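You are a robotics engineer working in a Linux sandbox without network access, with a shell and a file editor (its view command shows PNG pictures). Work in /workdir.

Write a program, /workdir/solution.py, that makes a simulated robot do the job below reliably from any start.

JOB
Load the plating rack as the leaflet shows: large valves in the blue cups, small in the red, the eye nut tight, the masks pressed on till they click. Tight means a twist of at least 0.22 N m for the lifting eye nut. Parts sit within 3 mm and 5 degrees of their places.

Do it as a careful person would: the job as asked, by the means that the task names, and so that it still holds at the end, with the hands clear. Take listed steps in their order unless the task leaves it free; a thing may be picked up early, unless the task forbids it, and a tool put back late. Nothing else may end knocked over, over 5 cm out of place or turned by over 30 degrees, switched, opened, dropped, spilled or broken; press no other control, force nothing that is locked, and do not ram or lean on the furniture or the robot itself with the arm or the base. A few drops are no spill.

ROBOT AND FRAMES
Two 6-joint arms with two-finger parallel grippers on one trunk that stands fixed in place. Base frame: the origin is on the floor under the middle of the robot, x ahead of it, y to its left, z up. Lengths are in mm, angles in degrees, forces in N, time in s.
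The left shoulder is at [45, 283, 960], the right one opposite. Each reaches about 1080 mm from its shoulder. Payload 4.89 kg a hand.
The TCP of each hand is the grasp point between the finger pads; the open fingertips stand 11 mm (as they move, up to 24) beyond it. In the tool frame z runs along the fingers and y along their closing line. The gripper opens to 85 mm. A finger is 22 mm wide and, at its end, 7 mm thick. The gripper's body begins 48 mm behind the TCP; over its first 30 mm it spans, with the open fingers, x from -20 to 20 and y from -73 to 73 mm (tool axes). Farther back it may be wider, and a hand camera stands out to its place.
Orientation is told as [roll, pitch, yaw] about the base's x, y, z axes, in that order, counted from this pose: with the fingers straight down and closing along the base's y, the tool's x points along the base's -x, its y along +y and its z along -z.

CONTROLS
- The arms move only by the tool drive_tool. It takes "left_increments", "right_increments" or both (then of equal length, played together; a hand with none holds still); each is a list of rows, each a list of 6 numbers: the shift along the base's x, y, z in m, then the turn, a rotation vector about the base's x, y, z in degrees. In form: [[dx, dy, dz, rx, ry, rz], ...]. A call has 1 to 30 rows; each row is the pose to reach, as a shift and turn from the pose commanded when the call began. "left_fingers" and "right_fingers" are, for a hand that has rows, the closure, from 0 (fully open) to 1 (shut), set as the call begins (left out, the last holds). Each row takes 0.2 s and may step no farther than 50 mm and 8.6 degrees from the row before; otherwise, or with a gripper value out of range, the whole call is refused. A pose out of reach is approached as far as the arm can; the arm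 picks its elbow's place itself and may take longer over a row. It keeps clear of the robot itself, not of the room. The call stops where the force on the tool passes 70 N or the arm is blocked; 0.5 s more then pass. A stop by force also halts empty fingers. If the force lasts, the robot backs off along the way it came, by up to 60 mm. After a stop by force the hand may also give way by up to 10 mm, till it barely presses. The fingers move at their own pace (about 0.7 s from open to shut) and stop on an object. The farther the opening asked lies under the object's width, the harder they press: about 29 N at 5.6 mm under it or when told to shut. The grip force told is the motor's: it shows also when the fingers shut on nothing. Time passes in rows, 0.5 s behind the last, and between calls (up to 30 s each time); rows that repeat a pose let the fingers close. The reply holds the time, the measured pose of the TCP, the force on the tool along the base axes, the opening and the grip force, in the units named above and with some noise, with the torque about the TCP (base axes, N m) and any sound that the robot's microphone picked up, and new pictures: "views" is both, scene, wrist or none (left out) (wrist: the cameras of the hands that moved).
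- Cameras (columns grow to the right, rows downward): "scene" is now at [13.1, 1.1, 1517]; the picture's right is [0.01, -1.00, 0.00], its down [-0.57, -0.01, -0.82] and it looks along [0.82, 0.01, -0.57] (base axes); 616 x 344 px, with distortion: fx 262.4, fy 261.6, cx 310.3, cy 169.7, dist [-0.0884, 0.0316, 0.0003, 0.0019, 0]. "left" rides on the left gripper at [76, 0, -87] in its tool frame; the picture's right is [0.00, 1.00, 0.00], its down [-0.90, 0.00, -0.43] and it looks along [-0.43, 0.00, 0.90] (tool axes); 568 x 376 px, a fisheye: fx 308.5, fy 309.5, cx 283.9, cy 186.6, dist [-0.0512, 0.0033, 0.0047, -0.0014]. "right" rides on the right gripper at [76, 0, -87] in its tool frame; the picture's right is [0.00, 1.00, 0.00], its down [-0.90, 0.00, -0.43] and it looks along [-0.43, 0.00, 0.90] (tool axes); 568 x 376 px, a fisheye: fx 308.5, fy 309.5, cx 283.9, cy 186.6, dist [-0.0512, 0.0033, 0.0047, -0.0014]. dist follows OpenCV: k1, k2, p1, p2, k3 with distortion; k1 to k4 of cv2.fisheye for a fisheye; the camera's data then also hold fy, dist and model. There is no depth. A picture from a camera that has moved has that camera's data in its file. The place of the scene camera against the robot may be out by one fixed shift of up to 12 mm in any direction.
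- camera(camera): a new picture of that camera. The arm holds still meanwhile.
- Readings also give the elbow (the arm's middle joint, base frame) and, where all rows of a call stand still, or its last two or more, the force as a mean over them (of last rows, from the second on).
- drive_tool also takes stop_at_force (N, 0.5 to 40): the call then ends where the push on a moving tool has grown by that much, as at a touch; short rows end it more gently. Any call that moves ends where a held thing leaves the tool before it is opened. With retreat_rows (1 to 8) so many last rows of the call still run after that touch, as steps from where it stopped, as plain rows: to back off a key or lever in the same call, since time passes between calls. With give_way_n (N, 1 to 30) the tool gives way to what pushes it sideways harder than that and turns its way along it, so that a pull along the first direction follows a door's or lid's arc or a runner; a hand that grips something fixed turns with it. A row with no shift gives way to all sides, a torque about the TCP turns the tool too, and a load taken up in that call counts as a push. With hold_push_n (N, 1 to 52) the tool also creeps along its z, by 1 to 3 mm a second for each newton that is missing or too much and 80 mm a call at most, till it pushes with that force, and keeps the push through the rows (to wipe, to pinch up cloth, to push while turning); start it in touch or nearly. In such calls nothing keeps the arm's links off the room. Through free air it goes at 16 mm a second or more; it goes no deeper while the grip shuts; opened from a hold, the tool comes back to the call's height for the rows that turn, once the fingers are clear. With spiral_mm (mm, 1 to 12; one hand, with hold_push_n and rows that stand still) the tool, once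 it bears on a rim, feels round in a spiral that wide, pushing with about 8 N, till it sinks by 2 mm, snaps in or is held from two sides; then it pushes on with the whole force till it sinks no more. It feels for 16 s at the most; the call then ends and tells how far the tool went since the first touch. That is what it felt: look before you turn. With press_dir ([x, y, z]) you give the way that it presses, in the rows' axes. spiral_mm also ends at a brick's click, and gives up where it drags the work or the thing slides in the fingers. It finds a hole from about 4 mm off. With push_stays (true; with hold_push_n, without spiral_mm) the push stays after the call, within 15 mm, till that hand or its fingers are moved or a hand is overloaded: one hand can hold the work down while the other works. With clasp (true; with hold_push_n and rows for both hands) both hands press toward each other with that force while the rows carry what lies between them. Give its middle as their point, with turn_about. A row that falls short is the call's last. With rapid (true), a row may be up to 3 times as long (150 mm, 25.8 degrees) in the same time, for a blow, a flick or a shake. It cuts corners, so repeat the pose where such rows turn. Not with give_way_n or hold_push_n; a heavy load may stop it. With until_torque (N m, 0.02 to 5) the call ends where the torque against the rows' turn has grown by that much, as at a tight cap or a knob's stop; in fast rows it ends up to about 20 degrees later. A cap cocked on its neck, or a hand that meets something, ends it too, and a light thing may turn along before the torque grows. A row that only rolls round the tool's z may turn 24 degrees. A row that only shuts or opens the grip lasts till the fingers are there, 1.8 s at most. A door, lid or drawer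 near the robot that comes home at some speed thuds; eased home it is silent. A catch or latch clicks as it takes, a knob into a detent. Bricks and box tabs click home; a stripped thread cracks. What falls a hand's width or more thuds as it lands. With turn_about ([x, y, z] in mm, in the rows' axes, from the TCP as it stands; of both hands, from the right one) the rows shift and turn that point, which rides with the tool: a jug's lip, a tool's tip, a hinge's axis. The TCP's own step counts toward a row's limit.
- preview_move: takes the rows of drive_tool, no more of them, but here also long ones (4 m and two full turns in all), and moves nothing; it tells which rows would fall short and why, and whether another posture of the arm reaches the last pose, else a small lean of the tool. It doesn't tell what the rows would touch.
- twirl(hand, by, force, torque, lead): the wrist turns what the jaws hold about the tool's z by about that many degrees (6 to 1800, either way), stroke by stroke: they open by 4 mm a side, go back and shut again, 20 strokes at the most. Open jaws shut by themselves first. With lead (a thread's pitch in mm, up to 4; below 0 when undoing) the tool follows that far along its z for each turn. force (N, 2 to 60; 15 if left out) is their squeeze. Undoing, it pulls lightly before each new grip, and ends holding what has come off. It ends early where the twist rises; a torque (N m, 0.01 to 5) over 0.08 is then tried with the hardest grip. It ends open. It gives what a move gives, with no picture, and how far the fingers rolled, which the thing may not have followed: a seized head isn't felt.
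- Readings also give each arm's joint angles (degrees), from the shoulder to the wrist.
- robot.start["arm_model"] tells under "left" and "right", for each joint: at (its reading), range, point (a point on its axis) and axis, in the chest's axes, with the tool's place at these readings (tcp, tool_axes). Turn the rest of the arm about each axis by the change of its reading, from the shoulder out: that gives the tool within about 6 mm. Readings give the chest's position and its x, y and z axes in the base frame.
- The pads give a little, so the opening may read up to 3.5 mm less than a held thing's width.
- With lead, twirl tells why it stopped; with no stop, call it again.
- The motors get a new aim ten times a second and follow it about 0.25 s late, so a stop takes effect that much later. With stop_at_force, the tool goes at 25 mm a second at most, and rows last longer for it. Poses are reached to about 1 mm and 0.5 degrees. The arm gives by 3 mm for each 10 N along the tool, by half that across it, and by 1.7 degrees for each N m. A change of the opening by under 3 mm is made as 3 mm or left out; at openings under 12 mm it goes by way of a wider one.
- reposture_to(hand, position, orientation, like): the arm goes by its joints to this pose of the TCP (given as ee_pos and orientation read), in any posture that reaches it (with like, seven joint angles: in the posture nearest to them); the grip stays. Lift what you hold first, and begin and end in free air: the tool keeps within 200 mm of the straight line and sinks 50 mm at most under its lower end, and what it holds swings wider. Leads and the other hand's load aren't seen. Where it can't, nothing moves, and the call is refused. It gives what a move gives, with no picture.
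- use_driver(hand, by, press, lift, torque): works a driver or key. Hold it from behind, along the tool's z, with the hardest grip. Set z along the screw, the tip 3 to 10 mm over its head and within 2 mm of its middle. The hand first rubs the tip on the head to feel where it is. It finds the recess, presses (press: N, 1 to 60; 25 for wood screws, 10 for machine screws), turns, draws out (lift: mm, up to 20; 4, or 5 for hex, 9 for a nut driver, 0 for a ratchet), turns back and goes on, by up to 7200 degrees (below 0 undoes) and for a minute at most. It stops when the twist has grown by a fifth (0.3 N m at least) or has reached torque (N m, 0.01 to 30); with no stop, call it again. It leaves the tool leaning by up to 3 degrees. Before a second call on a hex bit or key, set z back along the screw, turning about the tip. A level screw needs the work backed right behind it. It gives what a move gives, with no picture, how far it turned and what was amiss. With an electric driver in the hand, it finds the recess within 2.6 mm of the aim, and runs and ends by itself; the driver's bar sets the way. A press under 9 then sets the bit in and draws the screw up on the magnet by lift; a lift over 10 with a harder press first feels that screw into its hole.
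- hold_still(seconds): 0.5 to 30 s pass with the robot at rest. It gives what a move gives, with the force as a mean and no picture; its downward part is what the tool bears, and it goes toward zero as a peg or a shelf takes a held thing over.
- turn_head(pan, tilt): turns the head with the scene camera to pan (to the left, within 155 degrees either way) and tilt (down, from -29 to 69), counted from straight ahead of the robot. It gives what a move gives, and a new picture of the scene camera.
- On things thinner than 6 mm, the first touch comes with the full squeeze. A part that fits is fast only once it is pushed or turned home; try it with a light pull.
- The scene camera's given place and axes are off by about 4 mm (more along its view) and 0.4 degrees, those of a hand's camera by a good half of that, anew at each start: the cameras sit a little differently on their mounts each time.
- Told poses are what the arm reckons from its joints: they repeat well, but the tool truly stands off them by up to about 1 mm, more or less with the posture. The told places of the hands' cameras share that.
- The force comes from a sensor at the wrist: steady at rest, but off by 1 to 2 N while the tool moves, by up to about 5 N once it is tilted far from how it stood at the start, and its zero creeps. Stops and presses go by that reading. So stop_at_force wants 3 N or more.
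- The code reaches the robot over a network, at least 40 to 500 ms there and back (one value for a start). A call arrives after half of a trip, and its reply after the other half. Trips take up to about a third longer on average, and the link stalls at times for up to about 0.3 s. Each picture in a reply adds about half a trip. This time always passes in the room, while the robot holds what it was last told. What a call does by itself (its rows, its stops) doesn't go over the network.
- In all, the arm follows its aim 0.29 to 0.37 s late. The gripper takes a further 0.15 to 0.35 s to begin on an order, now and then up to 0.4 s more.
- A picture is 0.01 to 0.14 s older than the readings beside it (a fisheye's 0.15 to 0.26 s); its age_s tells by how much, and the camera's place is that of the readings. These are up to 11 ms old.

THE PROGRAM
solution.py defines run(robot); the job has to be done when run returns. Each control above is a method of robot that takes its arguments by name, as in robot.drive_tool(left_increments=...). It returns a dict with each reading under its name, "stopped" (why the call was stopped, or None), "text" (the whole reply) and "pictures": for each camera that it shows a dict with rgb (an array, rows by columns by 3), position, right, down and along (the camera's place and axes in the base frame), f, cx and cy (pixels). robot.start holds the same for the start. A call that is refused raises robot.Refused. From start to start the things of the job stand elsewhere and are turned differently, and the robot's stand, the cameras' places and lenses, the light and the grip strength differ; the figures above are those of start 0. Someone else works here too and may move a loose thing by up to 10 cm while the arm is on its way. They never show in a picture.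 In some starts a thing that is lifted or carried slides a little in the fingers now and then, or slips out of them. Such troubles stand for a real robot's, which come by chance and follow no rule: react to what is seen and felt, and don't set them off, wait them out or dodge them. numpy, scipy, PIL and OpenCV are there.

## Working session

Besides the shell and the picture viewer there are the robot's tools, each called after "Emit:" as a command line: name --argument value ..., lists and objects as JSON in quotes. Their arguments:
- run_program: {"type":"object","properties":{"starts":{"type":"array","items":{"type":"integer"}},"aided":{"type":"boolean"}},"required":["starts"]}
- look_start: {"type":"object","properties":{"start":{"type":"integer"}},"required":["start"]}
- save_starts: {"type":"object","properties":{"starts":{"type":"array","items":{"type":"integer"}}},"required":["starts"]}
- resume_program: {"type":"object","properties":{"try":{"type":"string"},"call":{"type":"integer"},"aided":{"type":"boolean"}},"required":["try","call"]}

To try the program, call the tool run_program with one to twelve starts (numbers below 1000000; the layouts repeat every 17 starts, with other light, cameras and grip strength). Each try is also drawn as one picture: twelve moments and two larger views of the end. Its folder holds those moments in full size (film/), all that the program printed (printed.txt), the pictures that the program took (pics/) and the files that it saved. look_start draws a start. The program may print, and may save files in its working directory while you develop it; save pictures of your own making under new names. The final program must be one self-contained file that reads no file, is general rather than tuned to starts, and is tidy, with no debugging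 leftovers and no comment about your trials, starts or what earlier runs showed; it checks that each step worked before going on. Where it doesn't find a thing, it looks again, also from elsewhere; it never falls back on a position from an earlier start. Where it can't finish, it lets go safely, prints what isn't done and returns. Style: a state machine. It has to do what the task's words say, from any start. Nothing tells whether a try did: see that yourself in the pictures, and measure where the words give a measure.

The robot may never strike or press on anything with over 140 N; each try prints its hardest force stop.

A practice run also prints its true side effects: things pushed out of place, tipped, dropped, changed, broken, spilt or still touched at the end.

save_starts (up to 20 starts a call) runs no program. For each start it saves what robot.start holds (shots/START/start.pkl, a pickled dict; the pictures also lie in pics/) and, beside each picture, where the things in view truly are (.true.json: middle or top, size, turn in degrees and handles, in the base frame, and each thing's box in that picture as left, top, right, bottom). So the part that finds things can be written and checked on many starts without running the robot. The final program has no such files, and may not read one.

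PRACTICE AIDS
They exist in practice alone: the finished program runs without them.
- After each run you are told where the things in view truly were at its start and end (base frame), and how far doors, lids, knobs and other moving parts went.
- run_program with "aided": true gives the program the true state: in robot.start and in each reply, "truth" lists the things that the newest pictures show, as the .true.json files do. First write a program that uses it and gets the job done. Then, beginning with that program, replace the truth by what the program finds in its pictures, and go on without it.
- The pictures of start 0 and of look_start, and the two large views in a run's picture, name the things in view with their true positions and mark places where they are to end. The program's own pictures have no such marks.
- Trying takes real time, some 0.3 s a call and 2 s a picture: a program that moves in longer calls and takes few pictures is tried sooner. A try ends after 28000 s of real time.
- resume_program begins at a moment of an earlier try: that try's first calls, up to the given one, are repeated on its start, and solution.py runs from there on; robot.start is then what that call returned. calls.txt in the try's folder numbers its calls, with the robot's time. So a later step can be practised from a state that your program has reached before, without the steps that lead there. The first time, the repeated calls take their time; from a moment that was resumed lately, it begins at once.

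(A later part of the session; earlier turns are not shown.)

```bash
cd /workdir; cat src/00_head.py src/10_view.py
```

```text
import math
from dataclasses import dataclass, replace
from enum import Enum, auto
from typing import Callable

import cv2
import numpy as np
from scipy.ndimage import gaussian_filter1d
from scipy.spatial.transform import Rotation

# ---------------------------------------------------------------- geometry

UP = np.array([0.0, 0.0, 1.0])
FINGERS_DOWN = np.diag([-1.0, 1.0, -1.0])
FULL_GAP = 85.0
FINGERTIP = 23.4            # how far the shut fingers stand beyond the TCP


def turn(rotvec_deg):
    return Rotation.from_rotvec(np.radians(rotvec_deg)).as_matrix()


def rotvec(matrix):
    return np.degrees(Rotation.from_matrix(matrix).as_rotvec())


def unit(v):
    return v / (np.linalg.norm(v, axis=-1, keepdims=True) + 1e-12)


def heading(deg):
    return np.array([math.cos(math.radians(deg)), math.sin(math.radians(deg)), 0.0])


def bearing(v):
    return math.degrees(math.atan2(v[1], v[0]))


def wrap(deg, period=360.0):
    return (deg + period / 2) % period - period / 2


def flat_distance(a, b):
    return math.hypot(a[0] - b[0], a[1] - b[1])


def at_height(p, z):
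    return np.array([p[0], p[1], z], float)


def attitude(yaw, tilt=0.0):
    """Tool axes with level jaws and the fingers leaning by tilt towards yaw."""
    return turn(yaw * UP) @ turn([0.0, -tilt, 0.0]) @ FINGERS_DOWN


class Pose:
    """A rigid placement: point p and axes R (columns)."""

    def __init__(self, p, R=None):
        self.p = np.array(p, float)
        self.R = np.eye(3) if R is None else R

    def __matmul__(self, other):
        return Pose(self.place(other.p), self.R @ other.R)

    def place(self, local):
        return np.asarray(local, float) @ self.R.T + self.p

    def inverse(self):
        return Pose(-self.R.T @ self.p, self.R.T)

    def moved(self, step, pivot=0.0):
        """Shifted by step[:3] and turned by step[3:], in base axes, about the point pivot up its own z."""
        R = turn(step[3:]) @ self.R
        return Pose(self.p + step[:3] + pivot * (self.R[:, 2] - R[:, 2]), R)

    def raised(self, dz):
        return Pose(self.p + dz * UP, self.R)

    @property
    def yaw(self):
        return bearing(self.R[:, 0])

    @property
    def lean(self):
        return math.degrees(math.acos(min(1.0, max(-1.0, self.R[2, 2]))))


# ---------------------------------------------------------------- pictures

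RED = (1.0, -1.0, 0.0)
BLUE = (0.0, -1.0, 1.0)
GREEN = (-1.0, 1.0, 0.0)
YELLOW = (0.6, 0.4, -1.0)
BRIGHT = (0.33, 0.34, 0.33)
DARK = (-0.33, -0.34, -0.33)


class View:
    """A fisheye picture of a hand camera; mount corrects the camera's told place."""

    def __init__(self, picture, mount, tool, gap):
        self.rgb = np.asarray(picture["rgb"], np.float32)
        self.focal = np.array([picture["f"], picture["fy"]])
        self.centre = np.array([picture["cx"], picture["cy"]])
        self.dist = np.asarray(picture["dist"], float)
        axes = np.array([picture["right"], picture["down"], picture["along"]], float).T
        self.told = Pose(picture["position"], Rotation.from_matrix(axes).as_matrix())
        self.tool, self.gap = tool, gap
        self.set_mount(mount)

    def set_mount(self, mount):
        self.camera = self.told @ Pose(mount[:3], turn(mount[3:]))

    def stretch(self, angle):
        q, k = angle * angle, self.dist
        return 1 + q * (k[0] + q * (k[1] + q * (k[2] + q * k[3])))

    def project(self, points):
        c = (points - self.camera.p) @ self.camera.R
        off_axis = np.hypot(c[..., 0], c[..., 1]) + 1e-9
        angle = np.arctan2(off_axis, c[..., 2])
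        return self.centre + self.focal * c[..., :2] * (angle * self.stretch(angle) / off_axis)[..., None]

    def on_plane(self, pixels, z):
        """Where the rays through these pixels meet the level plane at z."""
        xy = (np.asarray(pixels, float) - self.centre) / self.focal
        radius = np.linalg.norm(xy, axis=-1) + 1e-9
        angle = radius
        for _ in range(8):
            angle = radius / self.stretch(angle)
        rays = np.concatenate([xy * (np.sin(angle) / radius)[..., None], np.cos(angle)[..., None]], -1)
        rays = rays @ self.camera.R.T
        return self.camera.p + rays * ((z - self.camera.p[2]) / rays[..., 2])[..., None]

    def shows(self, pixels, margin=4):
        size = np.array(self.rgb.shape[1::-1])
        return np.all((pixels > margin) & (pixels < size - 1 - margin), -1)

    def behind_fingers(self, points):
        """Which points the fingers hide, or all but touch in the picture."""
        eye, points = self.tool.inverse().place(self.camera.p), self.tool.inverse().place(points)
        tips = FINGERTIP + 0.5 - 12 * (self.gap / FULL_GAP) ** 2
        hidden = np.zeros(points.shape[:-1], bool)
        for face in (11.5, 0.0, -11.0):
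            share = (eye[0] - face) / np.maximum(eye[0] - points[..., 0], eye[0] - face)
            y, z = (eye[k] + share * (points[..., k] - eye[k]) for k in (1, 2))
            aside, width = np.abs(y) - self.gap / 2, 15 + 0.5 * np.maximum(tips - 16 - z, 0)
            hidden |= (points[..., 0] < 12) & (z < tips) & (-1.5 < aside) & (aside < width)
        return hidden

    def sample(self, pixels):
        grid = np.asarray(pixels, np.float32)
        return cv2.remap(self.rgb, grid[..., 0], grid[..., 1], cv2.INTER_LINEAR,
                         borderMode=cv2.BORDER_REPLICATE)


# ---------------------------------------------------------------- outlines

class Edges:
    """Points on a part's outline, each with its tangent, the way out of the part, and the
    colour in which the part exceeds its background there (zero where either may)."""

    def __init__(self, points, along, out, colour):
        self.points, self.along, self.out = points, along, out
        self.colour = np.broadcast_to(np.zeros(3) if colour is None else colour, points.shape)

    @staticmethod
    def join(pieces):
        return Edges(*(np.concatenate([getattr(piece, name) for piece in pieces])
                       for name in ("points", "along", "out", "colour")))

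    def only(self, keep):
        return Edges(self.points[keep], self.along[keep], self.out[keep], self.colour[keep])


def rim(eye, centre, radius, colour, wall=None, bore=False, count=32):
    """A level circle. With wall True or False, only where its wall does or doesn't face the eye."""
    angles = (np.arange(count) + 0.5) * 2 * np.pi / count
    radial = np.stack([np.cos(angles), np.sin(angles), np.zeros(count)], 1)
    edges = Edges(np.asarray(centre) + radius * radial, np.cross(UP, radial),
                  -radial if bore else radial, colour)
    if wall is None:
        return edges
    return edges.only((np.sum(edges.out * (eye - edges.points), 1) > 0) == wall)


def flanks(eye, centre, radius, height, colour, count=8):
    """The two straight sides of an upright cylinder, as the eye sees them."""
    towards = at_height(eye - np.asarray(centre), 0.0)
    spread = math.degrees(math.acos(min(1.0, radius / (np.linalg.norm(towards) + 1e-9))))
    out = np.repeat([heading(bearing(towards) + side * spread) for side in (1, -1)], count, 0)
    rise = np.tile((np.arange(count) + 0.5) * height / count, 2)[:, None] * UP
    edges = Edges(np.asarray(centre) + radius * out + rise, np.tile(UP, (2 * count, 1)), out, colour)
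    return edges.only(np.full(2 * count, spread > 30))


def cylinder(eye, centre, radius, height, colour, bore=False, count=32):
    """The two ends of the silhouette of an upright cylinder, or of a shallow bore."""
    top = np.asarray(centre) + height * UP
    return Edges.join([rim(eye, top, radius, colour, bool(eye[2] < top[2]), bore, count),
                       rim(eye, centre, radius, colour, bool(eye[2] > centre[2]), bore, count)])


def wire(eye, points, along, radius, colour):
    """The two sides of a round wire through the points."""
    out = unit(np.cross(along, eye - points))
    return Edges.join([Edges(points + side * radius * out, along, side * out, colour) for side in (1, -1)])


def behind(eye, points, centre, radius, height):
    """Which points an upright cylinder hides from the eye."""
    sight = eye - points
    rise = np.where(np.abs(sight[:, 2]) < 1e-6, 1e-6, sight[:, 2])
    ends = np.clip((centre[2] + np.array([[0.0], [height]]) - points[:, 2]) / rise, 0, 1)
    offset = np.asarray(centre[:2]) - points[:, :2]
    nearest = np.sum(offset * sight[:, :2], 1) / (np.sum(sight[:, :2] ** 2, 1) + 1e-9)
    nearest = np.clip(nearest, ends.min(0), ends.max(0))
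    passes = np.linalg.norm(nearest[:, None] * sight[:, :2] - offset, axis=1) < radius
    return passes & (ends.max(0) > ends.min(0))


# ---------------------------------------------------------------- fitting outlines to pictures

class Match:
    """The edges of a picture that lie nearest to an outline, within reach pixels of it."""

    STEP = 0.5

    def __init__(self, view, outline, pose, reach):
        edges = outline(pose.inverse().place(view.camera.p))
        placed = pose.place(edges.points)
        edges = edges.only(view.shows(view.project(placed)) & ~view.behind_fingers(placed))
        self.view, self.points = view, edges.points
        pixels = view.project(pose.place(edges.points))
        along = unit(view.project(pose.place(edges.points + 0.1 * edges.along)) - pixels)
        out = view.project(pose.place(edges.points + 0.1 * edges.out)) - pixels
        normal = along[:, ::-1] * [1, -1]
        self.normal = normal * np.sign(np.sum(normal * out, 1, keepdims=True))
        self.pixels, self.strength = pixels, np.zeros(len(pixels))
        if len(pixels):
            self.search(edges.colour, along, reach)

    def search(self, colour, along, reach):
        steps = np.arange(-reach - 2, reach + 2.01, self.STEP)
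        line = self.pixels[:, None] + steps[None, :, None] * self.normal[:, None]
        profile = sum(self.view.sample(line + side * along[:, None]) for side in (-1, 0, 1)) / 3
        slope = -gaussian_filter1d(profile, 1.3, axis=1, order=1) / self.STEP
        drop = np.where(colour.any(1)[:, None], np.einsum("nsc,nc->ns", slope, colour),
                        np.linalg.norm(slope, axis=2) / math.sqrt(3))
        peak = (drop[:, 1:-1] >= drop[:, :-2]) & (drop[:, 1:-1] > drop[:, 2:])
        nearness = np.exp(-0.5 * (steps[1:-1] / reach) ** 2) * (np.abs(steps[1:-1]) <= reach)
        merit = np.maximum(drop[:, 1:-1], 0) * peak * nearness
        rows, best = np.arange(len(drop)), merit.argmax(1) + 1
        before, top, after = (drop[rows, best + k] for k in (-1, 0, 1))
        fine = np.clip(0.5 * (before - after) / np.minimum(before - 2 * top + after, -1e-6), -0.5, 0.5)
        self.pixels = self.pixels + (steps[best] + fine * self.STEP)[:, None] * self.normal
        self.strength = np.where(merit.max(1) > 0, top, 0.0)

    @property
    def weight(self):
        return np.clip((self.strength - 1.5) / 4.5, 0, 1)

    def misfit(self, pose):
        return np.sum((self.view.project(pose.place(self.points)) - self.pixels) * self.normal, 1)


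def solve(residuals, weights, start, spread, tolerance):
    """Robust Gauss-Newton; each unknown is drawn to zero within its spread (0: it stays)."""
    free = np.flatnonzero(spread)
    x = np.array(start, float)
    prior = np.diag((0.5 / np.asarray(spread, float)[free]) ** 2)
    for _ in range(3):
        r = residuals(x)
        slopes = np.stack([(residuals(x + 0.01 * np.eye(len(x))[k]) - r) / 0.01 for k in free], 1)
        weighted = slopes.T * (weights / (1 + (r / tolerance) ** 2) ** 2)
        x[free] -= np.linalg.solve(weighted @ slopes + prior, weighted @ r + prior @ x[free])
    return x


def agreement(matches, pose):
    """The share of an outline that lies on edges of the pictures."""
    good = np.concatenate([m.weight * np.exp(-(m.misfit(pose) / 0.9) ** 2) for m in matches])
    return good.sum() / max(len(good), 20)


def fit(views, outline, pose, spread, reaches=(5, 3, 2, 2), pivot=0.0):
    """Moves a pose till its outline lies on the pictures' edges; gives the pose and its agreement."""
    step, matches = np.zeros(6), []
    for reach in reaches:
        matches = [Match(view, outline, pose.moved(step, pivot), reach) for view in views]
        step = solve(lambda x: np.concatenate([m.misfit(pose.moved(x, pivot)) for m in matches]),
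                     np.concatenate([m.weight for m in matches]), step, spread, reach / 2)
    return pose.moved(step, pivot), agreement(matches, pose.moved(step, pivot))
```

```bash
cd /workdir; cat src/20_parts.py
```

```text
# ---------------------------------------------------------------- the parts (mm, origin under the middle)

ORIGIN = np.zeros(3)
CUP_CIRCLE = 60.0
FOOT_RADIUS, FOOT_TOP, CUP_DEPTH, POST_TOP = 85.0, 12.0, 6.0, 117.0
SLEEVE_LENGTH, VALVE_LENGTH, HUB_LENGTH, MASK_LENGTH = 58.0, 104.0, 34.0, 23.0
STEM_RADIUS = 3.3
SPIDER_SEAT = FOOT_TOP + SLEEVE_LENGTH
NUT_SEAT = SPIDER_SEAT + HUB_LENGTH
STEM_TOP = FOOT_TOP + VALVE_LENGTH


def cup_centre(cup):
    """Cups are numbered round the foot; the even ones are blue."""
    return CUP_CIRCLE * heading(45 * cup) + FOOT_TOP * UP


def foot_outline(eye, filled=()):
    pieces = [rim(eye, FOOT_TOP * UP, FOOT_RADIUS, GREEN, False, count=96)]
    for cup in range(8):
        colour, outer = (BLUE, 22.0) if cup % 2 == 0 else (RED, 18.0)
        pieces.append(cylinder(eye, cup_centre(cup), outer, CUP_DEPTH, colour))
        if cup not in filled:
            pieces.append(cylinder(eye, cup_centre(cup), outer - 3.25, CUP_DEPTH, colour, bore=True))
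    edges = Edges.join(pieces)
    return edges.only(~behind(eye, edges.points, ORIGIN, 7, POST_TOP))


def bare_foot_outline(eye):
    return Edges.join([foot_outline(eye), flanks(eye, 30 * UP, 5, 70, RED, 35), flanks(eye, 106 * UP, 4, 9, RED, 9)])


def sleeve_outline(eye):
    top = SLEEVE_LENGTH * UP
    return Edges.join([rim(eye, top, 11, None), rim(eye, top, 5.5, BRIGHT, False, True, 24),
                       flanks(eye, ORIGIN, 11, SLEEVE_LENGTH, None), rim(eye, ORIGIN, 11, None, True)])


def stem_outline(eye):
    return Edges.join([flanks(eye, 24 * UP, STEM_RADIUS, 70, None, 12),
                       rim(eye, VALVE_LENGTH * UP, STEM_RADIUS, None, False, count=12)])


def valve_outline(radius):
    def outline(eye):
        head = cylinder(eye, ORIGIN, radius, 1.3, None, count=48)
        return Edges.join([head.only(~behind(eye, head.points, ORIGIN, STEM_RADIUS + 1, VALVE_LENGTH)),
                           stem_outline(eye)])
    return outline


def spider_outline(eye):
    pieces = []
    for arm in range(8):
        way = heading(45 * arm)
        ring = cylinder(eye, CUP_CIRCLE * way, 9.3, 5.5, None, count=20)
        pieces.append(ring.only(ring.out @ way > -0.7))
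        for out in (heading(45 * arm + 90), heading(45 * arm - 90)):
            points = np.linspace(24, 46, 4)[:, None] * way + 3.2 * out
            points = points + 5.3 * UP * ((eye - points) @ out < 0)[:, None]
            pieces.append(Edges(points, np.tile(way, (4, 1)), np.tile(out, (4, 1)), None))
    star = Edges.join(pieces)
    return Edges.join([star.only(~behind(eye, star.points, ORIGIN, 13, HUB_LENGTH)),
                       rim(eye, HUB_LENGTH * UP, 12, None, count=24), flanks(eye, 12 * UP, 12, 20, None, 4)])


def nut_outline(eye):
    """The eye's ring stands in the y-z plane."""
    angles = np.radians(np.arange(-30, 211, 12))
    radial = np.stack([0 * angles, np.cos(angles), np.sin(angles)], 1)
    ring = wire(eye, 31 * UP + 13.8 * radial, np.cross([1, 0, 0], radial), 3.5, YELLOW)
    return Edges.join([ring, flanks(eye, ORIGIN, 11.3, 10, YELLOW, 4), rim(eye, ORIGIN, 11.3, YELLOW, True)])


def mask_outline(eye):
    return Edges.join([rim(eye, ORIGIN, 6.45, YELLOW, True, count=24), flanks(eye, ORIGIN, 6.45, 20, YELLOW, 6),
                       rim(eye, 20.7 * UP, 6.45, None, False, count=24)])


# ---------------------------------------------------------------- where parts may be in a picture

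ROUGH_BENCH = 740.0
BENCH_AREA = np.array([[540.0, -640.0], [1200.0, 640.0]])
CELL = 1.5


def flatten(view, z):
    """The picture as a map of the level plane at z, and which of its cells are in sight."""
    x, y = np.meshgrid(*(np.arange(low, high, CELL) for low, high in BENCH_AREA.T), indexing="ij")
    pixels = view.project(np.stack([x, y, np.full_like(x, z)], -1))
    return view.sample(pixels), view.shows(pixels)


def channel(image, colour):
    return image @ np.array(colour, np.float32)


def peaks(score, count, floor, apart=9):
    """The cells of a map's highest local maxima."""
    cells = np.argwhere((score >= cv2.dilate(score, np.ones((apart, apart), np.uint8))) & (score > floor))
    return [tuple(cell) for cell in cells[np.argsort(-score[tuple(cells.T)])[:count]]]


def cell_pose(cell, z, yaw=0.0):
    return Pose(at_height(BENCH_AREA[0] + CELL * np.array(cell), z), turn(yaw * UP))


def stencil(radius):
    steps = CELL * np.arange(-int(radius / CELL), int(radius / CELL) + 1)
    return np.stack(np.meshgrid(steps, steps, indexing="ij"), -1)


def correlate(image, pattern):
    pattern = cv2.GaussianBlur(pattern.astype(np.float32), (0, 0), 0.8)
    half = len(pattern) // 2
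    padded = cv2.copyMakeBorder(image, half, half, half, half, cv2.BORDER_REPLICATE)
    return cv2.matchTemplate(padded, pattern, cv2.TM_CCOEFF_NORMED)


def turned_guesses(image, seen, pattern, yaws, z, floor):
    scores = np.array([correlate(image, pattern(yaw)) for yaw in yaws])
    return [cell_pose(cell, z, yaws[scores[(slice(None), *cell)].argmax()])
            for cell in peaks(scores.max(0) * seen, 3, floor, 31)]


def guess_foot(view, bench):
    def pattern(yaw):
        rings = np.zeros(stencil(84).shape)
        for cup in range(8):
            distance = np.linalg.norm(stencil(84) - CUP_CIRCLE * heading(yaw + 45 * cup)[:2], axis=-1)
            rings[..., cup % 2] += np.abs(distance - (16.5 if cup % 2 else 20.5)) < 2.5
        return rings

    image, seen = flatten(view, bench + FOOT_TOP + CUP_DEPTH / 2)
    colours = np.clip(np.dstack([channel(image, BLUE), channel(image, RED)]), -10, 60)
    return turned_guesses(colours, seen, pattern, np.arange(0, 90, 7.5), bench, 0.15)


def guess_spider(view, bench):
    def pattern(yaw):
        grid, star = stencil(74), 0
        for arm in range(8):
            along, across = (grid @ heading(yaw + 45 * arm + side)[:2] for side in (0, 90))
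            eye = np.abs(np.hypot(along - CUP_CIRCLE, across) - 7) < 2.8
            star = star | eye | ((along > 0) & (along < 53) & (np.abs(across) < 3.7))
        return star

    image, seen = flatten(view, bench + 4)
    return turned_guesses(channel(image, GREEN), seen, pattern, np.arange(0, 45, 5.0), bench, 0.25)


def guess_sleeve(view, bench):
    distance = np.linalg.norm(stencil(12), axis=-1)
    pattern = np.where(distance < 5, 0.0, np.where(distance < 11, 1.0, 0.7))
    image, seen = flatten(view, bench + SLEEVE_LENGTH)
    grey = channel(image, BRIGHT)
    contrast = cv2.blur(grey, (15, 15)) - cv2.blur(grey, (3, 3))
    return [cell_pose(cell, bench) for cell in peaks(correlate(grey, pattern) * seen * (contrast > 12), 10, 0.45)]


def guess_valves(radius):
    def guess(view, bench):
        image, seen = flatten(view, bench + 4)
        grey = np.log(channel(image, BRIGHT) + 15)
        slope = np.dstack([cv2.Sobel(grey, -1, 0, 1), cv2.Sobel(grey, -1, 1, 0)])
        score = np.zeros(grey.shape, np.float32)
        for angle in range(0, 360, 15):
            way, side = heading(angle)[:2], heading(angle + 90)[:2]
            edge = np.clip(np.abs(channel(slope, way)) - np.abs(channel(slope, side)), 0, 0.5) * seen
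            score += np.roll(edge, -np.rint(radius / CELL * way).astype(int), (0, 1)) / 12
        return [cell_pose(cell, bench + 3) for cell in peaks(score, 14, 0.3, 15)]
    return guess


def yellow_pixels(view):
    red, green, blue = np.moveaxis(cv2.GaussianBlur(view.rgb, (0, 0), 0.7), -1, 0)
    return ((green - blue > 0.36 * (green + blue) + 6) & (red > green) & (green > 0.55 * red)).astype(np.uint8)


def guess_masks(view, bench):
    depth = cv2.distanceTransform(yellow_pixels(view), cv2.DIST_L2, 5)
    middles = [view.on_plane(cell[::-1], bench + 6 + MASK_LENGTH / 2)
               for cell in peaks(cv2.GaussianBlur(depth, (0, 0), 2), 30, 1.5, 7)]
    return [Pose(at_height(middle, bench + 6)) for middle in middles]


def guess_nut(view, bench):
    closed = cv2.morphologyEx(yellow_pixels(view), cv2.MORPH_CLOSE, np.ones((5, 5), np.uint8))
    _, _, boxes, centres = cv2.connectedComponentsWithStats(closed)
    guesses = []
    for box, centre in zip(boxes[1:], centres[1:]):
        middle = view.on_plane(centre, bench + 23)
        area = box[cv2.CC_STAT_AREA] * (np.linalg.norm(middle - view.camera.p) / view.focal[0]) ** 2
        if 330 < area < 2500:
            guesses += [Pose(at_height(middle, bench), turn(yaw * UP)) for yaw in range(0, 180, 30)]
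    return guesses


@dataclass(frozen=True)
class Kind:
    name: str
    outline: Callable
    guess: Callable
    height: float
    radius: float
    grip_height: float      # of the TCP over the part's underside
    grip_width: float
    period: float = 0.0     # the turn that leaves it alike; 0 if it is round
    rise: float = 0.0       # how far over the bench it may stand

    def turned_like(self, pose, other):
        """Of the poses that look alike, the one whose yaw is nearest to the other's."""
        by = other.yaw - pose.yaw
        return Pose(pose.p, pose.R @ turn((by - wrap(by, self.period) if self.period else by) * UP))


FOOT = Kind("foot", foot_outline, guess_foot, POST_TOP, FOOT_RADIUS, 88, 10, period=90)
SLEEVE = Kind("sleeve", sleeve_outline, guess_sleeve, SLEEVE_LENGTH, 11, 64, 22)
LARGE_VALVE = Kind("large valve", valve_outline(18), guess_valves(18), VALVE_LENGTH, 18, 101, 7, rise=12)
SMALL_VALVE = Kind("small valve", valve_outline(14), guess_valves(14), VALVE_LENGTH, 14, 101, 7, rise=12)
SPIDER = Kind("spider", spider_outline, guess_spider, HUB_LENGTH, 69.5, 35, 24, period=45)
NUT = Kind("eye nut", nut_outline, guess_nut, 48.5, 17.5, 43, 8, period=180)
NUT_BY_RIM = replace(NUT, grip_height=37, grip_width=35)
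MASK = Kind("mask", mask_outline, guess_masks, MASK_LENGTH, 6.5, 33, 13, rise=12)


def standing_spread(kind, views):
    """How freely a standing part is fitted: a small one's height can be told only from two views."""
    return [9, 9, 5 if kind is FOOT or len(views) > 1 else 0, 0, 0, 20 if kind.period else 0]


def find(kind, views, bench, least=0.5):
    """The standing parts of a kind that the views agree on, the clearest first."""
    found = []
    for guess in [guess for view in views for guess in kind.guess(view, bench)]:
        on_bench = np.all((BENCH_AREA[0] < guess.p[:2]) & (guess.p[:2] < BENCH_AREA[1]))
        if on_bench and not any(score > 0.7 and flat_distance(pose.p, guess.p) < 6 for score, pose in found):
            pose, score = fit(views, kind.outline, guess, standing_spread(kind, views), (7, 4, 3, 2))
            if score > least and (kind is FOOT or -4 < pose.p[2] - bench < kind.rise + 4):
                found.append((score, pose))
    distinct = []
    for score, pose in sorted(found, key=lambda item: -item[0]):
        if all(flat_distance(pose.p, other.p) > 1.6 * kind.radius for other in distinct):
            pose.score = score
            distinct.append(pose)
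    return distinct


def calibrate(views, bench, bench_spread):
    """The camera's mount and the foot's pose that fit several views of the foot, or None."""
    sightings = [(view, find(FOOT, [view], bench, 0.3)[:1]) for view in views]
    if not all(found for _, found in sightings):
        return None
    foot = sightings[0][1][0]
    foot = Pose(at_height(foot.p, bench), foot.R)
    matches = [Match(view, foot_outline, FOOT.turned_like(found[0], foot), 3) for view, found in sightings]

    def misfits(x):
        for view in views:
            view.set_mount(x[6:])
        return np.concatenate([match.misfit(foot.moved(x[:6])) for match in matches])

    x = np.zeros(12)
    for reach in (20, 6, 3, 2, 2):
        spread = [20, 20, bench_spread, 0.1, 0.1, 20] + [2.5] * 3 + [0.3] * 3
        x = solve(misfits, np.concatenate([match.weight for match in matches]), x, spread, reach / 2)
        misfits(x)
        if reach <= 6:
            matches = [Match(view, bare_foot_outline, foot.moved(x[:6]), 3) for view in views]
    dbg('calib', x[6:], foot.moved(x[:6]), np.array([agreement([m], foot.moved(x[:6])) for m in matches]))  #dbg
    if min(agreement([match], foot.moved(x[:6])) for match in matches) < 0.45:
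        return None
    return x[6:], foot.moved(x[:6])
```

```bash
cd /workdir; cat src/40_arm.py
```

```text
# ---------------------------------------------------------------- the arms

GIVE = 0.5                  # how far the commanded pose runs ahead of the tool for each newton of a push
ROW_TIME, MOST_ROWS = 0.2, 30
FAST, BRISK, SLOW, CREEP = 220.0, 110.0, 25.0, 10.0
MOST_YAW = 135.0


class Trouble(Exception):
    """A step went otherwise than planned."""


def tool_yaw(R):
    return wrap(bearing(R[:, 1]) - 90)


def between(start, end, share):
    """A tool pose on the way between two; its yaw never passes behind, where the wrist's range ends."""
    yaws = tool_yaw(start.R), tool_yaw(end.R)
    first, last = turn(-yaws[0] * UP) @ start.R, turn(-yaws[1] * UP) @ end.R
    leaning = turn(share * rotvec(last @ first.T)) @ first
    return Pose(start.p + share * (end.p - start.p), turn((yaws[0] + share * (yaws[1] - yaws[0])) * UP) @ leaning)


def hand_spheres(tool, gap):
    """Balls that cover the gripper and its camera: their middles and radii."""
    balls = [(0, 0, -80, 38), (0, 0, -135, 45), (76, 0, -97, 28)]
    for side in (1, -1):
        balls += [(x, side * (gap / 2 + 4), z, 5.5) for x in (-6, 6) for z in (17, 7)]
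        balls += [(0, side * (gap / 2 + 9), -6, 14), (0, side * (gap / 2 + 18), -28, 21), (0, side * 48, -62, 26)]
    balls = np.array(balls, float)
    return tool.place(balls[:, :3]), balls[:, 3]


def clearance(tool, gap, obstacles):
    """The least distance from the hand to upright cylinders given as (x, y, top, radius)."""
    middles, radii = hand_spheres(tool, gap)
    things = np.array(obstacles, float).reshape(-1, 1, 4)
    aside = np.linalg.norm(middles[:, :2] - things[..., :2], axis=-1) - things[..., 3]
    above = middles[:, 2] - things[..., 2]
    return (np.hypot(np.maximum(aside, 0), np.maximum(above, 0)) - radii).min(initial=1e3)


class Arm:
    def __init__(self, robot, side):
        self.robot, self.side = robot, side
        self.outward = 1 if side == "left" else -1
        self.reading = robot.start
        self.aim = self.pose
        self.mount = np.zeros(6)
        self.bench = ROUGH_BENCH
        self.kind = self.held = None    # the part in the fingers and its pose in the tool's frame
        self.clicked = False
        model = robot.start["arm_model"][side]
        point, axis = np.array(model["point"], float), np.array(model["axis"], float)
        point[6] += axis[6] * ((point[5] - point[6]) @ axis[6])
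        across = axis[1] * np.sign(axis[1, 1])
        links = [np.linalg.norm(np.cross(point[b] - point[a], across)) for a, b in ((1, 3), (3, 4), (4, 6))]
        self.shoulder = point[0] + robot.start["chest position"]
        self.offset = (point[6] - point[0]) @ across
        self.span, self.wrist_link = links[0] + links[1], links[2]
        self.hand_length = np.linalg.norm(model["tcp"] - point[6])

    def read(self, name):
        return self.reading[f"{self.side}_{name}"]

    @property
    def pose(self):
        turned = Rotation.from_euler("xyz", self.read("orientation"), degrees=True).as_matrix()
        return Pose(self.read("ee_pos"), turned @ FINGERS_DOWN)

    @property
    def gap(self):
        return self.read("finger_gap")

    @property
    def force(self):
        return np.array(self.read("force"))

    @property
    def twist(self):
        return self.read("ft_torque")[2]

    def reaches(self, tool, share=0.985):
        """Whether the arm gets there with its elbow still bent."""
        wrist = tool.p - self.hand_length * tool.R[:, 2] - self.shoulder
        across = heading(bearing(wrist) + 90 - math.degrees(math.asin(self.offset / math.hypot(*wrist[:2]))))
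        forearm_end = wrist - self.wrist_link * unit(np.cross(tool.R[:, 2], across))
        return np.linalg.norm(np.cross(forearm_end, across)) < share * self.span

    def look(self):
        return View(self.robot.camera(camera=self.side)["pictures"][self.side], self.mount, self.pose, self.gap)

    def drive(self, poses, gap=None, **options):
        """One call of drive_tool through these poses; tells why it stopped, if it did."""
        rows = [[*((pose.p - self.aim.p) / 1000).tolist(), *rotvec(pose.R @ self.aim.R.T).tolist()] for pose in poses]
        options[f"{self.side}_increments"] = rows
        if gap is not None:
            options[f"{self.side}_fingers"] = float(np.clip(1 - gap / FULL_GAP, 0, 1))
        self.reading = self.robot.drive_tool(**options)
        self.clicked |= any(sound in str(self.reading.get("heard")) for sound in ("snap", "click"))
        stopped, end = self.reading["stopped"], poses[-1]
        if self.kind and ("left the tool" in str(stopped) or self.gap < self.kind.grip_width - 4):
            self.aim, self.kind = self.pose, None
            raise Trouble("the part has slipped out of the fingers")
        if stopped and ("limit" in stopped or not {"stop_at_force", "until_torque", "spiral_mm"} & set(options)):
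            self.aim = self.pose
            raise Trouble(stopped)
        stray = np.linalg.norm(self.pose.p - end.p)
        if "hold_push_n" in options:
            self.aim = Pose(at_height(self.pose.p if "spiral_mm" in options else end.p,
                                      self.pose.p[2] - GIVE * self.force[2]), end.R)
            if stopped and "until_torque" in options:
                self.aim.R = attitude(tool_yaw(self.pose.R))
        elif stopped:
            way = unit(end.p - self.aim.p)
            self.aim = Pose(self.aim.p + way * (way @ (self.pose.p - self.aim.p)), end.R)
        elif stray > 12:
            self.aim = self.pose
            raise Trouble("the arm fell short of its aim")
        elif len(poses) > 1 and np.linalg.norm(self.force) < 3.5:
            self.aim = between(end, self.pose, 1.0 if stray > 1.2 else 0.5)
        else:
            self.aim = end
        return stopped

    def move(self, *goals, speed=FAST, gap=None, **options):
        """Straight from goal to goal, resting a row at each; tells why it stopped early, if it did."""
        poses, start = [], self.aim
        for goal in goals:
            turning = sum(np.linalg.norm(rotvec(between(start, goal, k / 4 + 0.25).R @ between(start, goal, k / 4).R.T))
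                          for k in range(4))
            count = max(1, math.ceil(np.linalg.norm(goal.p - start.p) / (speed * ROW_TIME)), math.ceil(turning / 8.2))
            poses += [between(start, goal, (k + 1) / count) for k in range(count)] + [goal]
            start = goal
        calls = math.ceil(len(poses) / MOST_ROWS)
        for call in range(calls):
            stopped = self.drive(poses[len(poses) * call // calls:len(poses) * (call + 1) // calls], gap, **options)
            if stopped:
                return stopped
        return None

    def feel_down(self, goal, force=4.0, speed=CREEP, **options):
        """Lowers the tool till it touches; tells how far above the goal it then stands."""
        self.move(goal, speed=speed, stop_at_force=force, **options)
        return self.pose.p[2] - goal.p[2]

    def set_gap(self, gap):
        self.drive([self.aim], gap)

    def release(self, gap):
        self.kind = None
        self.set_gap(gap)

    def push_down(self, force, rows=3, **options):
        self.drive([self.aim] * rows, hold_push_n=force, press_dir=[0, 0, -1], **options)

    def roll(self, by, step=22.0, **options):
        """Turns the hand about its own axis, clockwise from above; tells why it stopped early, if it did."""
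        count = min(MOST_ROWS - 1, math.ceil(abs(by) / step))
        poses = [Pose(self.aim.p, self.aim.R @ turn(by * (k + 1) / count * UP)) for k in range(count)]
        return self.drive(poses + poses[-1:], **options)
```

```bash
cd /workdir; sed -n 1,290p src/50_job.py
```

```text
# ---------------------------------------------------------------- the job

WORK_PLACE = np.array([690.0, 0.0])     # near enough for both hands to work there with upright fingers
SIDE_PLACES = np.array([[675.0, 200.0], [675.0, 300.0], [675.0, 400.0], [610.0, 250.0]])
PARK = np.array([560.0, 400.0, 1040.0])
STATIONS = ([(830, 320, 15), (830, 210, 15)], [(640, 150, 0), (640, 270, 0)], [(800, 470, 15), (860, 120, 15)])
TRAVEL_HEIGHT = 200.0                   # of an empty hand's TCP over the bench
OPENING = 16.0                          # how much wider than a part the fingers come and go
EYE_OPENING = 48.0                      # lets the fingers turn round the eye nut's ring
MOST_TILT = 20
NUDGES = [(0, 0), (1.2, 0), (-1.2, 0), (0, 1.1), (0, -1.1), (2.4, 0), (-2.4, 0)]
TIGHT_TORQUE = 0.33                     # the twist asked for, with a margin for the thread's friction
MOST_SETBACKS = 6                       # at any one step


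@dataclass(frozen=True)
class Seat:
    """Where a part belongs on the rack."""
    kind: Kind
    height: float
    entry: float            # how far above its seat the part first meets the rack
    cup: int = None

    @property
    def pose(self):
        return Pose(at_height(ORIGIN if self.cup is None else cup_centre(self.cup), self.height))


SLEEVE_SEAT = Seat(SLEEVE, FOOT_TOP, POST_TOP - FOOT_TOP)
VALVE_SEATS = [Seat(kind, FOOT_TOP, CUP_DEPTH, cup)
               for first, kind in enumerate((LARGE_VALVE, SMALL_VALVE)) for cup in range(first, 8, 2)]
HUB_SEAT = Seat(SPIDER, SPIDER_SEAT, POST_TOP - SPIDER_SEAT)
EYE_SEAT = Seat(NUT, NUT_SEAT, POST_TOP - NUT_SEAT)
MASK_SEATS = [Seat(MASK, STEM_TOP - 16, 16, cup) for cup in range(8)]
SEATS = [SLEEVE_SEAT, *VALVE_SEATS, HUB_SEAT, EYE_SEAT, *MASK_SEATS]
PARTS = (SLEEVE, LARGE_VALVE, SMALL_VALVE, SPIDER, NUT, MASK)


class State(Enum):
    FETCH_FOOT = auto()
    CALIBRATE = auto()
    PICK = auto()
    PLACE = auto()
    TIGHTEN = auto()
    PRESS = auto()
    CHECK = auto()
    RECOVER = auto()
    FINISH = auto()
    DONE = auto()


class Job:
    def __init__(self, robot):
        self.robot = robot
        self.arms = [Arm(robot, "right"), Arm(robot, "left")]
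        self.arm = self.arms[0]         # the one at work
        self.state = State.FETCH_FOOT
        self.setbacks = 0
        self.calibrated = False
        self.at_rack = False            # whether the present part has been brought to its seat
        self.foot = None
        self.eye = None                 # the nut's pose on the foot, once its thread has caught
        self.seated = []
        self.loose = {kind: [] for kind in PARTS}

    def run(self):
        steps = {State.FETCH_FOOT: self.fetch_foot, State.CALIBRATE: self.calibrate_hands, State.PICK: self.pick,
                 State.PLACE: self.place, State.TIGHTEN: self.tighten, State.PRESS: self.press,
                 State.CHECK: self.check, State.RECOVER: self.recover, State.FINISH: self.finish}
        while self.state is not State.DONE:
            snapshot(self)  #dbg
            try:
                self.state = steps[self.state]()
            except (Trouble, self.robot.Refused) as trouble:
                print(f"{self.state.name}: {trouble}")
                dbg('TROUBLE', self.state.name, trouble)  #dbg
                self.setbacks += 1
                self.state = (State.RECOVER if self.setbacks <= MOST_SETBACKS else
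                              State.FINISH if self.setbacks <= MOST_SETBACKS + 2 else State.DONE)
        missing = [seat.kind.name for seat in SEATS if seat not in self.seated]
        print(f"Not done: {', '.join(missing)}." if missing else "The rack is loaded.")

    @property
    def seat(self):
        """The first open seat in the leaflet's order."""
        return next((seat for seat in SEATS if seat not in self.seated), None)

    # ---- getting about

    def arm_for(self, point):
        return min(self.arms, key=lambda arm: flat_distance(arm.shoulder, point))

    def park(self, arm):
        parked = Pose(PARK * [1, arm.outward, 1], attitude(0))
        if np.linalg.norm(arm.aim.p - parked.p) > 10:
            self.cross(arm, parked, TRAVEL_HEIGHT, FULL_GAP)

    def cross(self, arm, goal, height, gap=None):
        """Up, over and down to the goal, passing at least height over the bench."""
        level = arm.bench + height
        if arm.aim.p[2] < level - 1:
            arm.move(Pose(at_height(arm.aim.p, level), arm.aim.R), speed=BRISK)
        arm.move(Pose(at_height(goal.p, max(level, goal.p[2])), goal.R), gap=gap)
        if goal.p[2] < level:
            arm.move(goal, speed=BRISK)

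    def travel(self, arm, goal, gap=FULL_GAP):
        for other in self.arms:
            if other is not arm:
                self.park(other)
        self.cross(arm, goal, TRAVEL_HEIGHT, gap)

    # ---- finding things

    def station_views(self, arm, station):
        views = []
        for x, y, tilt in station:
            self.travel(arm, Pose([x, arm.outward * y, arm.bench + 235], attitude(0, tilt)))
            views.append(arm.look())
        return views

    def find_foot(self, arm, near):
        for station in ([(near[0] - 70, arm.outward * near[1] + 60, 5)], *STATIONS):
            found = find(FOOT, self.station_views(arm, station), arm.bench, 0.3)
            if found:
                return found[0]
        raise Trouble("the rack's foot is not to be seen")

    def survey(self, arm, station):
        """Adds what one hand sees from a station to the loose parts."""
        views = self.station_views(arm, station)
        keep('survey', views)  #dbg
        for kind in PARTS:
            for pose in find(kind, views, arm.bench):
                known = self.loose[kind] + (self.loose[LARGE_VALVE] if kind is SMALL_VALVE else [])
                if (pose.p[1] * arm.outward > -20 and flat_distance(pose.p, self.foot.p) > FOOT_RADIUS
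                        and all(flat_distance(pose.p, other.p) > 1.6 * kind.radius for other in known)):
                    self.loose[kind].append(pose)
                    dbg('  found', kind.name, pose, pose.score, tru(kind.name.split()[-1], pose.p))  #dbg

    def seek(self, kind):
        for station in STATIONS:
            for arm in self.arms[::-1] if kind in (LARGE_VALVE, SMALL_VALVE) else self.arms:
                if not self.loose[kind]:
                    self.survey(arm, station)
        if not self.loose[kind]:
            raise Trouble(f"no {kind.name} is to be seen")
        return self.loose[kind].pop(0)

    def obstacles(self, but):
        things = [(*pose.p[:2], pose.p[2] + kind.height, STEM_RADIUS if kind.height == VALVE_LENGTH else kind.radius)
                  for kind in PARTS for pose in self.loose[kind] if flat_distance(pose.p, but.p) > 8]
        if self.calibrated:
            things.append((*self.foot.p[:2], self.foot.p[2] + POST_TOP, CUP_CIRCLE + 7))
        return things

    def grasp_attitude(self, arm, kind, pose):
        """The most upright hand that reaches a part and keeps clear of its neighbours, or None."""
        radial = bearing(pose.p - arm.shoulder)
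        yaws = [radial + by for by in range(-90, 91, 15)]
        if kind in (NUT, NUT_BY_RIM):
            yaws = [pose.yaw + by + (90 if kind is NUT else 0) for by in (0, 180)]
        grip, obstacles = pose.p + kind.grip_height * UP, self.obstacles(pose)
        options = []
        for yaw in (wrap(yaw) for yaw in yaws if abs(wrap(yaw)) < MOST_YAW):
            for tilt in range(0, 1 if kind is NUT else 56, 5):
                R = attitude(yaw, tilt)
                for share, cost in ((0.985, 0), (0.996, 25)):
                    if all(arm.reaches(Pose(grip + up * UP, R), share) for up in (0, 40 if tilt > MOST_TILT else 140)):
                        room = clearance(Pose(grip, R), kind.grip_width + OPENING, obstacles)
                        options.append((cost + tilt + 0.03 * abs(yaw - radial) + 6 * max(0, 6 - room), yaw, tilt))
        dbg('attitude', np.array(min(options, default=0)))  #dbg
        return attitude(*min(options)[1:]) if options else None

    def lifted_clear(self, tool, pose):
        """The tool pose raised till the open hand clears what stands about."""
        obstacles = self.obstacles(pose)
        return next(tool.raised(up) for up in range(0, 300, 10) if clearance(tool.raised(up), FULL_GAP, obstacles) > 10)

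    def close_look(self, arm, kind, pose):
        """Two looks from near by; gives the part's pose with the hand standing over it."""
        for _ in range(3):
            R = self.grasp_attitude(arm, NUT_BY_RIM if kind is NUT else kind, pose)
            if R is None:
                raise Trouble(f"the {kind.name} is out of reach")
            hover = Pose(pose.p + (kind.height + 10) * UP - 38 * R[:, 2], R)
            back = unit(at_height(arm.shoulder - pose.p, 0))
            aside = Pose(hover.p + 60 * R[:, 1] * np.sign(R[1, 1] * arm.outward) + 20 * UP + 15 * back, R)
            self.travel(arm, self.lifted_clear(aside, pose))
            views = [arm.look()]
            arm.move(self.lifted_clear(hover, pose), speed=BRISK)
            views.append(arm.look())
            seen, score = fit(views, kind.outline, pose, standing_spread(kind, views), (7, 4, 3, 2, 2))
            dbg('close', kind.name, seen, score, tru(kind.name.split()[-1], seen.p))  #dbg
            keep('close ' + kind.name, views, part=seen)  #dbg
            if kind is SMALL_VALVE and fit(views, LARGE_VALVE.outline, seen, [2, 2, 1, 0, 0, 0])[1] > score:
                raise Trouble("the valve is a large one")
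            if score > (0.3 if kind is FOOT else 0.45) and flat_distance(seen.p, pose.p) < 15:
                return seen
            found = find(kind, views, arm.bench)
            if not found:
                break
            pose = min(found, key=lambda other: flat_distance(other.p, pose.p))
        raise Trouble(f"the {kind.name} is not where it was")

    def sight_foot(self, arm, view):
        filled = [seat.cup for seat in self.seated]
        foot = Pose(at_height(self.foot.p, arm.bench), turn(self.foot.yaw * UP))
        foot, score = fit([view], lambda eye: foot_outline(eye, filled), foot, [9, 9, 0.5, 0, 0, 20])
        dbg('foot', foot, score)  #dbg
        if score < 0.35:
            raise Trouble("the rack is not where it was")
        self.foot = foot

    def sight_held(self, arm, view):
        kind = arm.kind
        lean = kind.grip_height / 150
        spread = [0.6, 0.6, 0.2, lean, lean, 4 if kind.period else 0]
        seen, score = fit([view], kind.outline, view.tool @ arm.held, spread, (4, 3, 2, 2), kind.grip_height)
        dbg('held', kind.name, seen, 'shift', seen.p - (view.tool @ arm.held).p, score, tru(kind.name.split()[-1], seen.p))  #dbg
        keep('held ' + kind.name, [view], part=seen, foot=self.foot)  #dbg
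        arm.held = view.tool.inverse() @ seen

    def shows_seated(self, arm, seat):
        """Whether a look from where the hand stands shows the part in its seat."""
        view = arm.look()
        self.sight_foot(arm, view)
        wanted = self.foot @ seat.pose
        outline = stem_outline if seat in VALVE_SEATS else seat.kind.outline
        seen, score = fit([view], outline, wanted, [1, 1, 0, 0, 0, 3 if seat.kind.period else 0])
        dbg('seated', seat.kind.name, seen, 'off', seen.p - wanted.p, score, tru(seat.kind.name.split()[-1], seen.p))  #dbg
        keep('seated ' + seat.kind.name, [view], part=seen, foot=self.foot)  #dbg
        return score > 0.45 and flat_distance(seen.p, wanted.p) < 2.5

    def is_seated(self, arm, seat):
        """Looks at a seat from two sides; a part with a free top is also felt for."""
        top = self.foot.place(seat.pose.p + seat.kind.height * UP)
        for yaw in (0, 60):
            self.travel(arm, Pose(top + 50 * UP, attitude(arm.outward * yaw)))
            if self.shows_seated(arm, seat):
                return True
        return seat.cup is not None and abs(self.touch(arm, top)) < 2.5

    # ---- handling

    def touch(self, arm, top):
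        """Feels with the shut fingertips how far above this point a top lies."""
        goal = Pose(top + FINGERTIP * UP, attitude(tool_yaw(arm.aim.R)))
        arm.move(goal.raised(22), gap=0, speed=BRISK)
        over = arm.feel_down(goal.raised(-6), 5, CREEP) - 6
        dbg('touch', over, arm.force)  #dbg
        arm.move(goal.raised(max(over, 0) + 22), speed=BRISK)
        return over

    def grasp(self, arm, kind, pose):
        """Takes a standing part that the hand has just looked at."""
        R = self.grasp_attitude(arm, kind, pose)
        if R is None:
            raise Trouble(f"the {kind.name} is out of reach")
        over = Pose(pose.p + (kind.height + 30) * UP, R)
        arm.move(Pose(at_height(over.p, max(over.p[2], arm.aim.p[2])), R), over, speed=BRISK,
                 gap=kind.grip_width + OPENING * (2 if kind is FOOT else 1))
        if arm.feel_down(Pose(pose.p + kind.grip_height * UP, R), 7, SLOW) > 2:
            raise Trouble(f"the fingers met something over the {kind.name}")
        arm.set_gap(0)
        if abs(arm.gap - kind.grip_width) > 4:
            raise Trouble(f"the fingers missed the {kind.name}")
        arm.kind, arm.held, arm.clicked = kind, arm.pose.inverse() @ pose, False
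        arm.held.p[1] = 0
        arm.move(arm.aim.raised(16), speed=SLOW)

    def let_go(self, arm):
        kind = arm.kind
        arm.release(kind.grip_width + OPENING)
        arm.move(arm.aim.raised(kind.height - kind.grip_height + 32), speed=60)

    def set_down(self, arm):
        """Lowers the held part onto the bench below it and lets go; gives its pose."""
        part = arm.aim @ arm.held
        goal = arm.aim.raised(arm.bench - part.p[2])
        force = 12 if arm.kind is FOOT else 5
        if not arm.move(goal.raised(10), speed=SLOW, stop_at_force=force):
            arm.feel_down(goal.raised(-6), force, 12)
        self.let_go(arm)
        return Pose(at_height(part.p, arm.bench), turn(part.yaw * UP))

    def set_aside(self, arm):
        """Stands the held part on a free spot of the bench; gives its pose."""
        part = arm.aim @ arm.held
        obstacles = self.obstacles(part)
```

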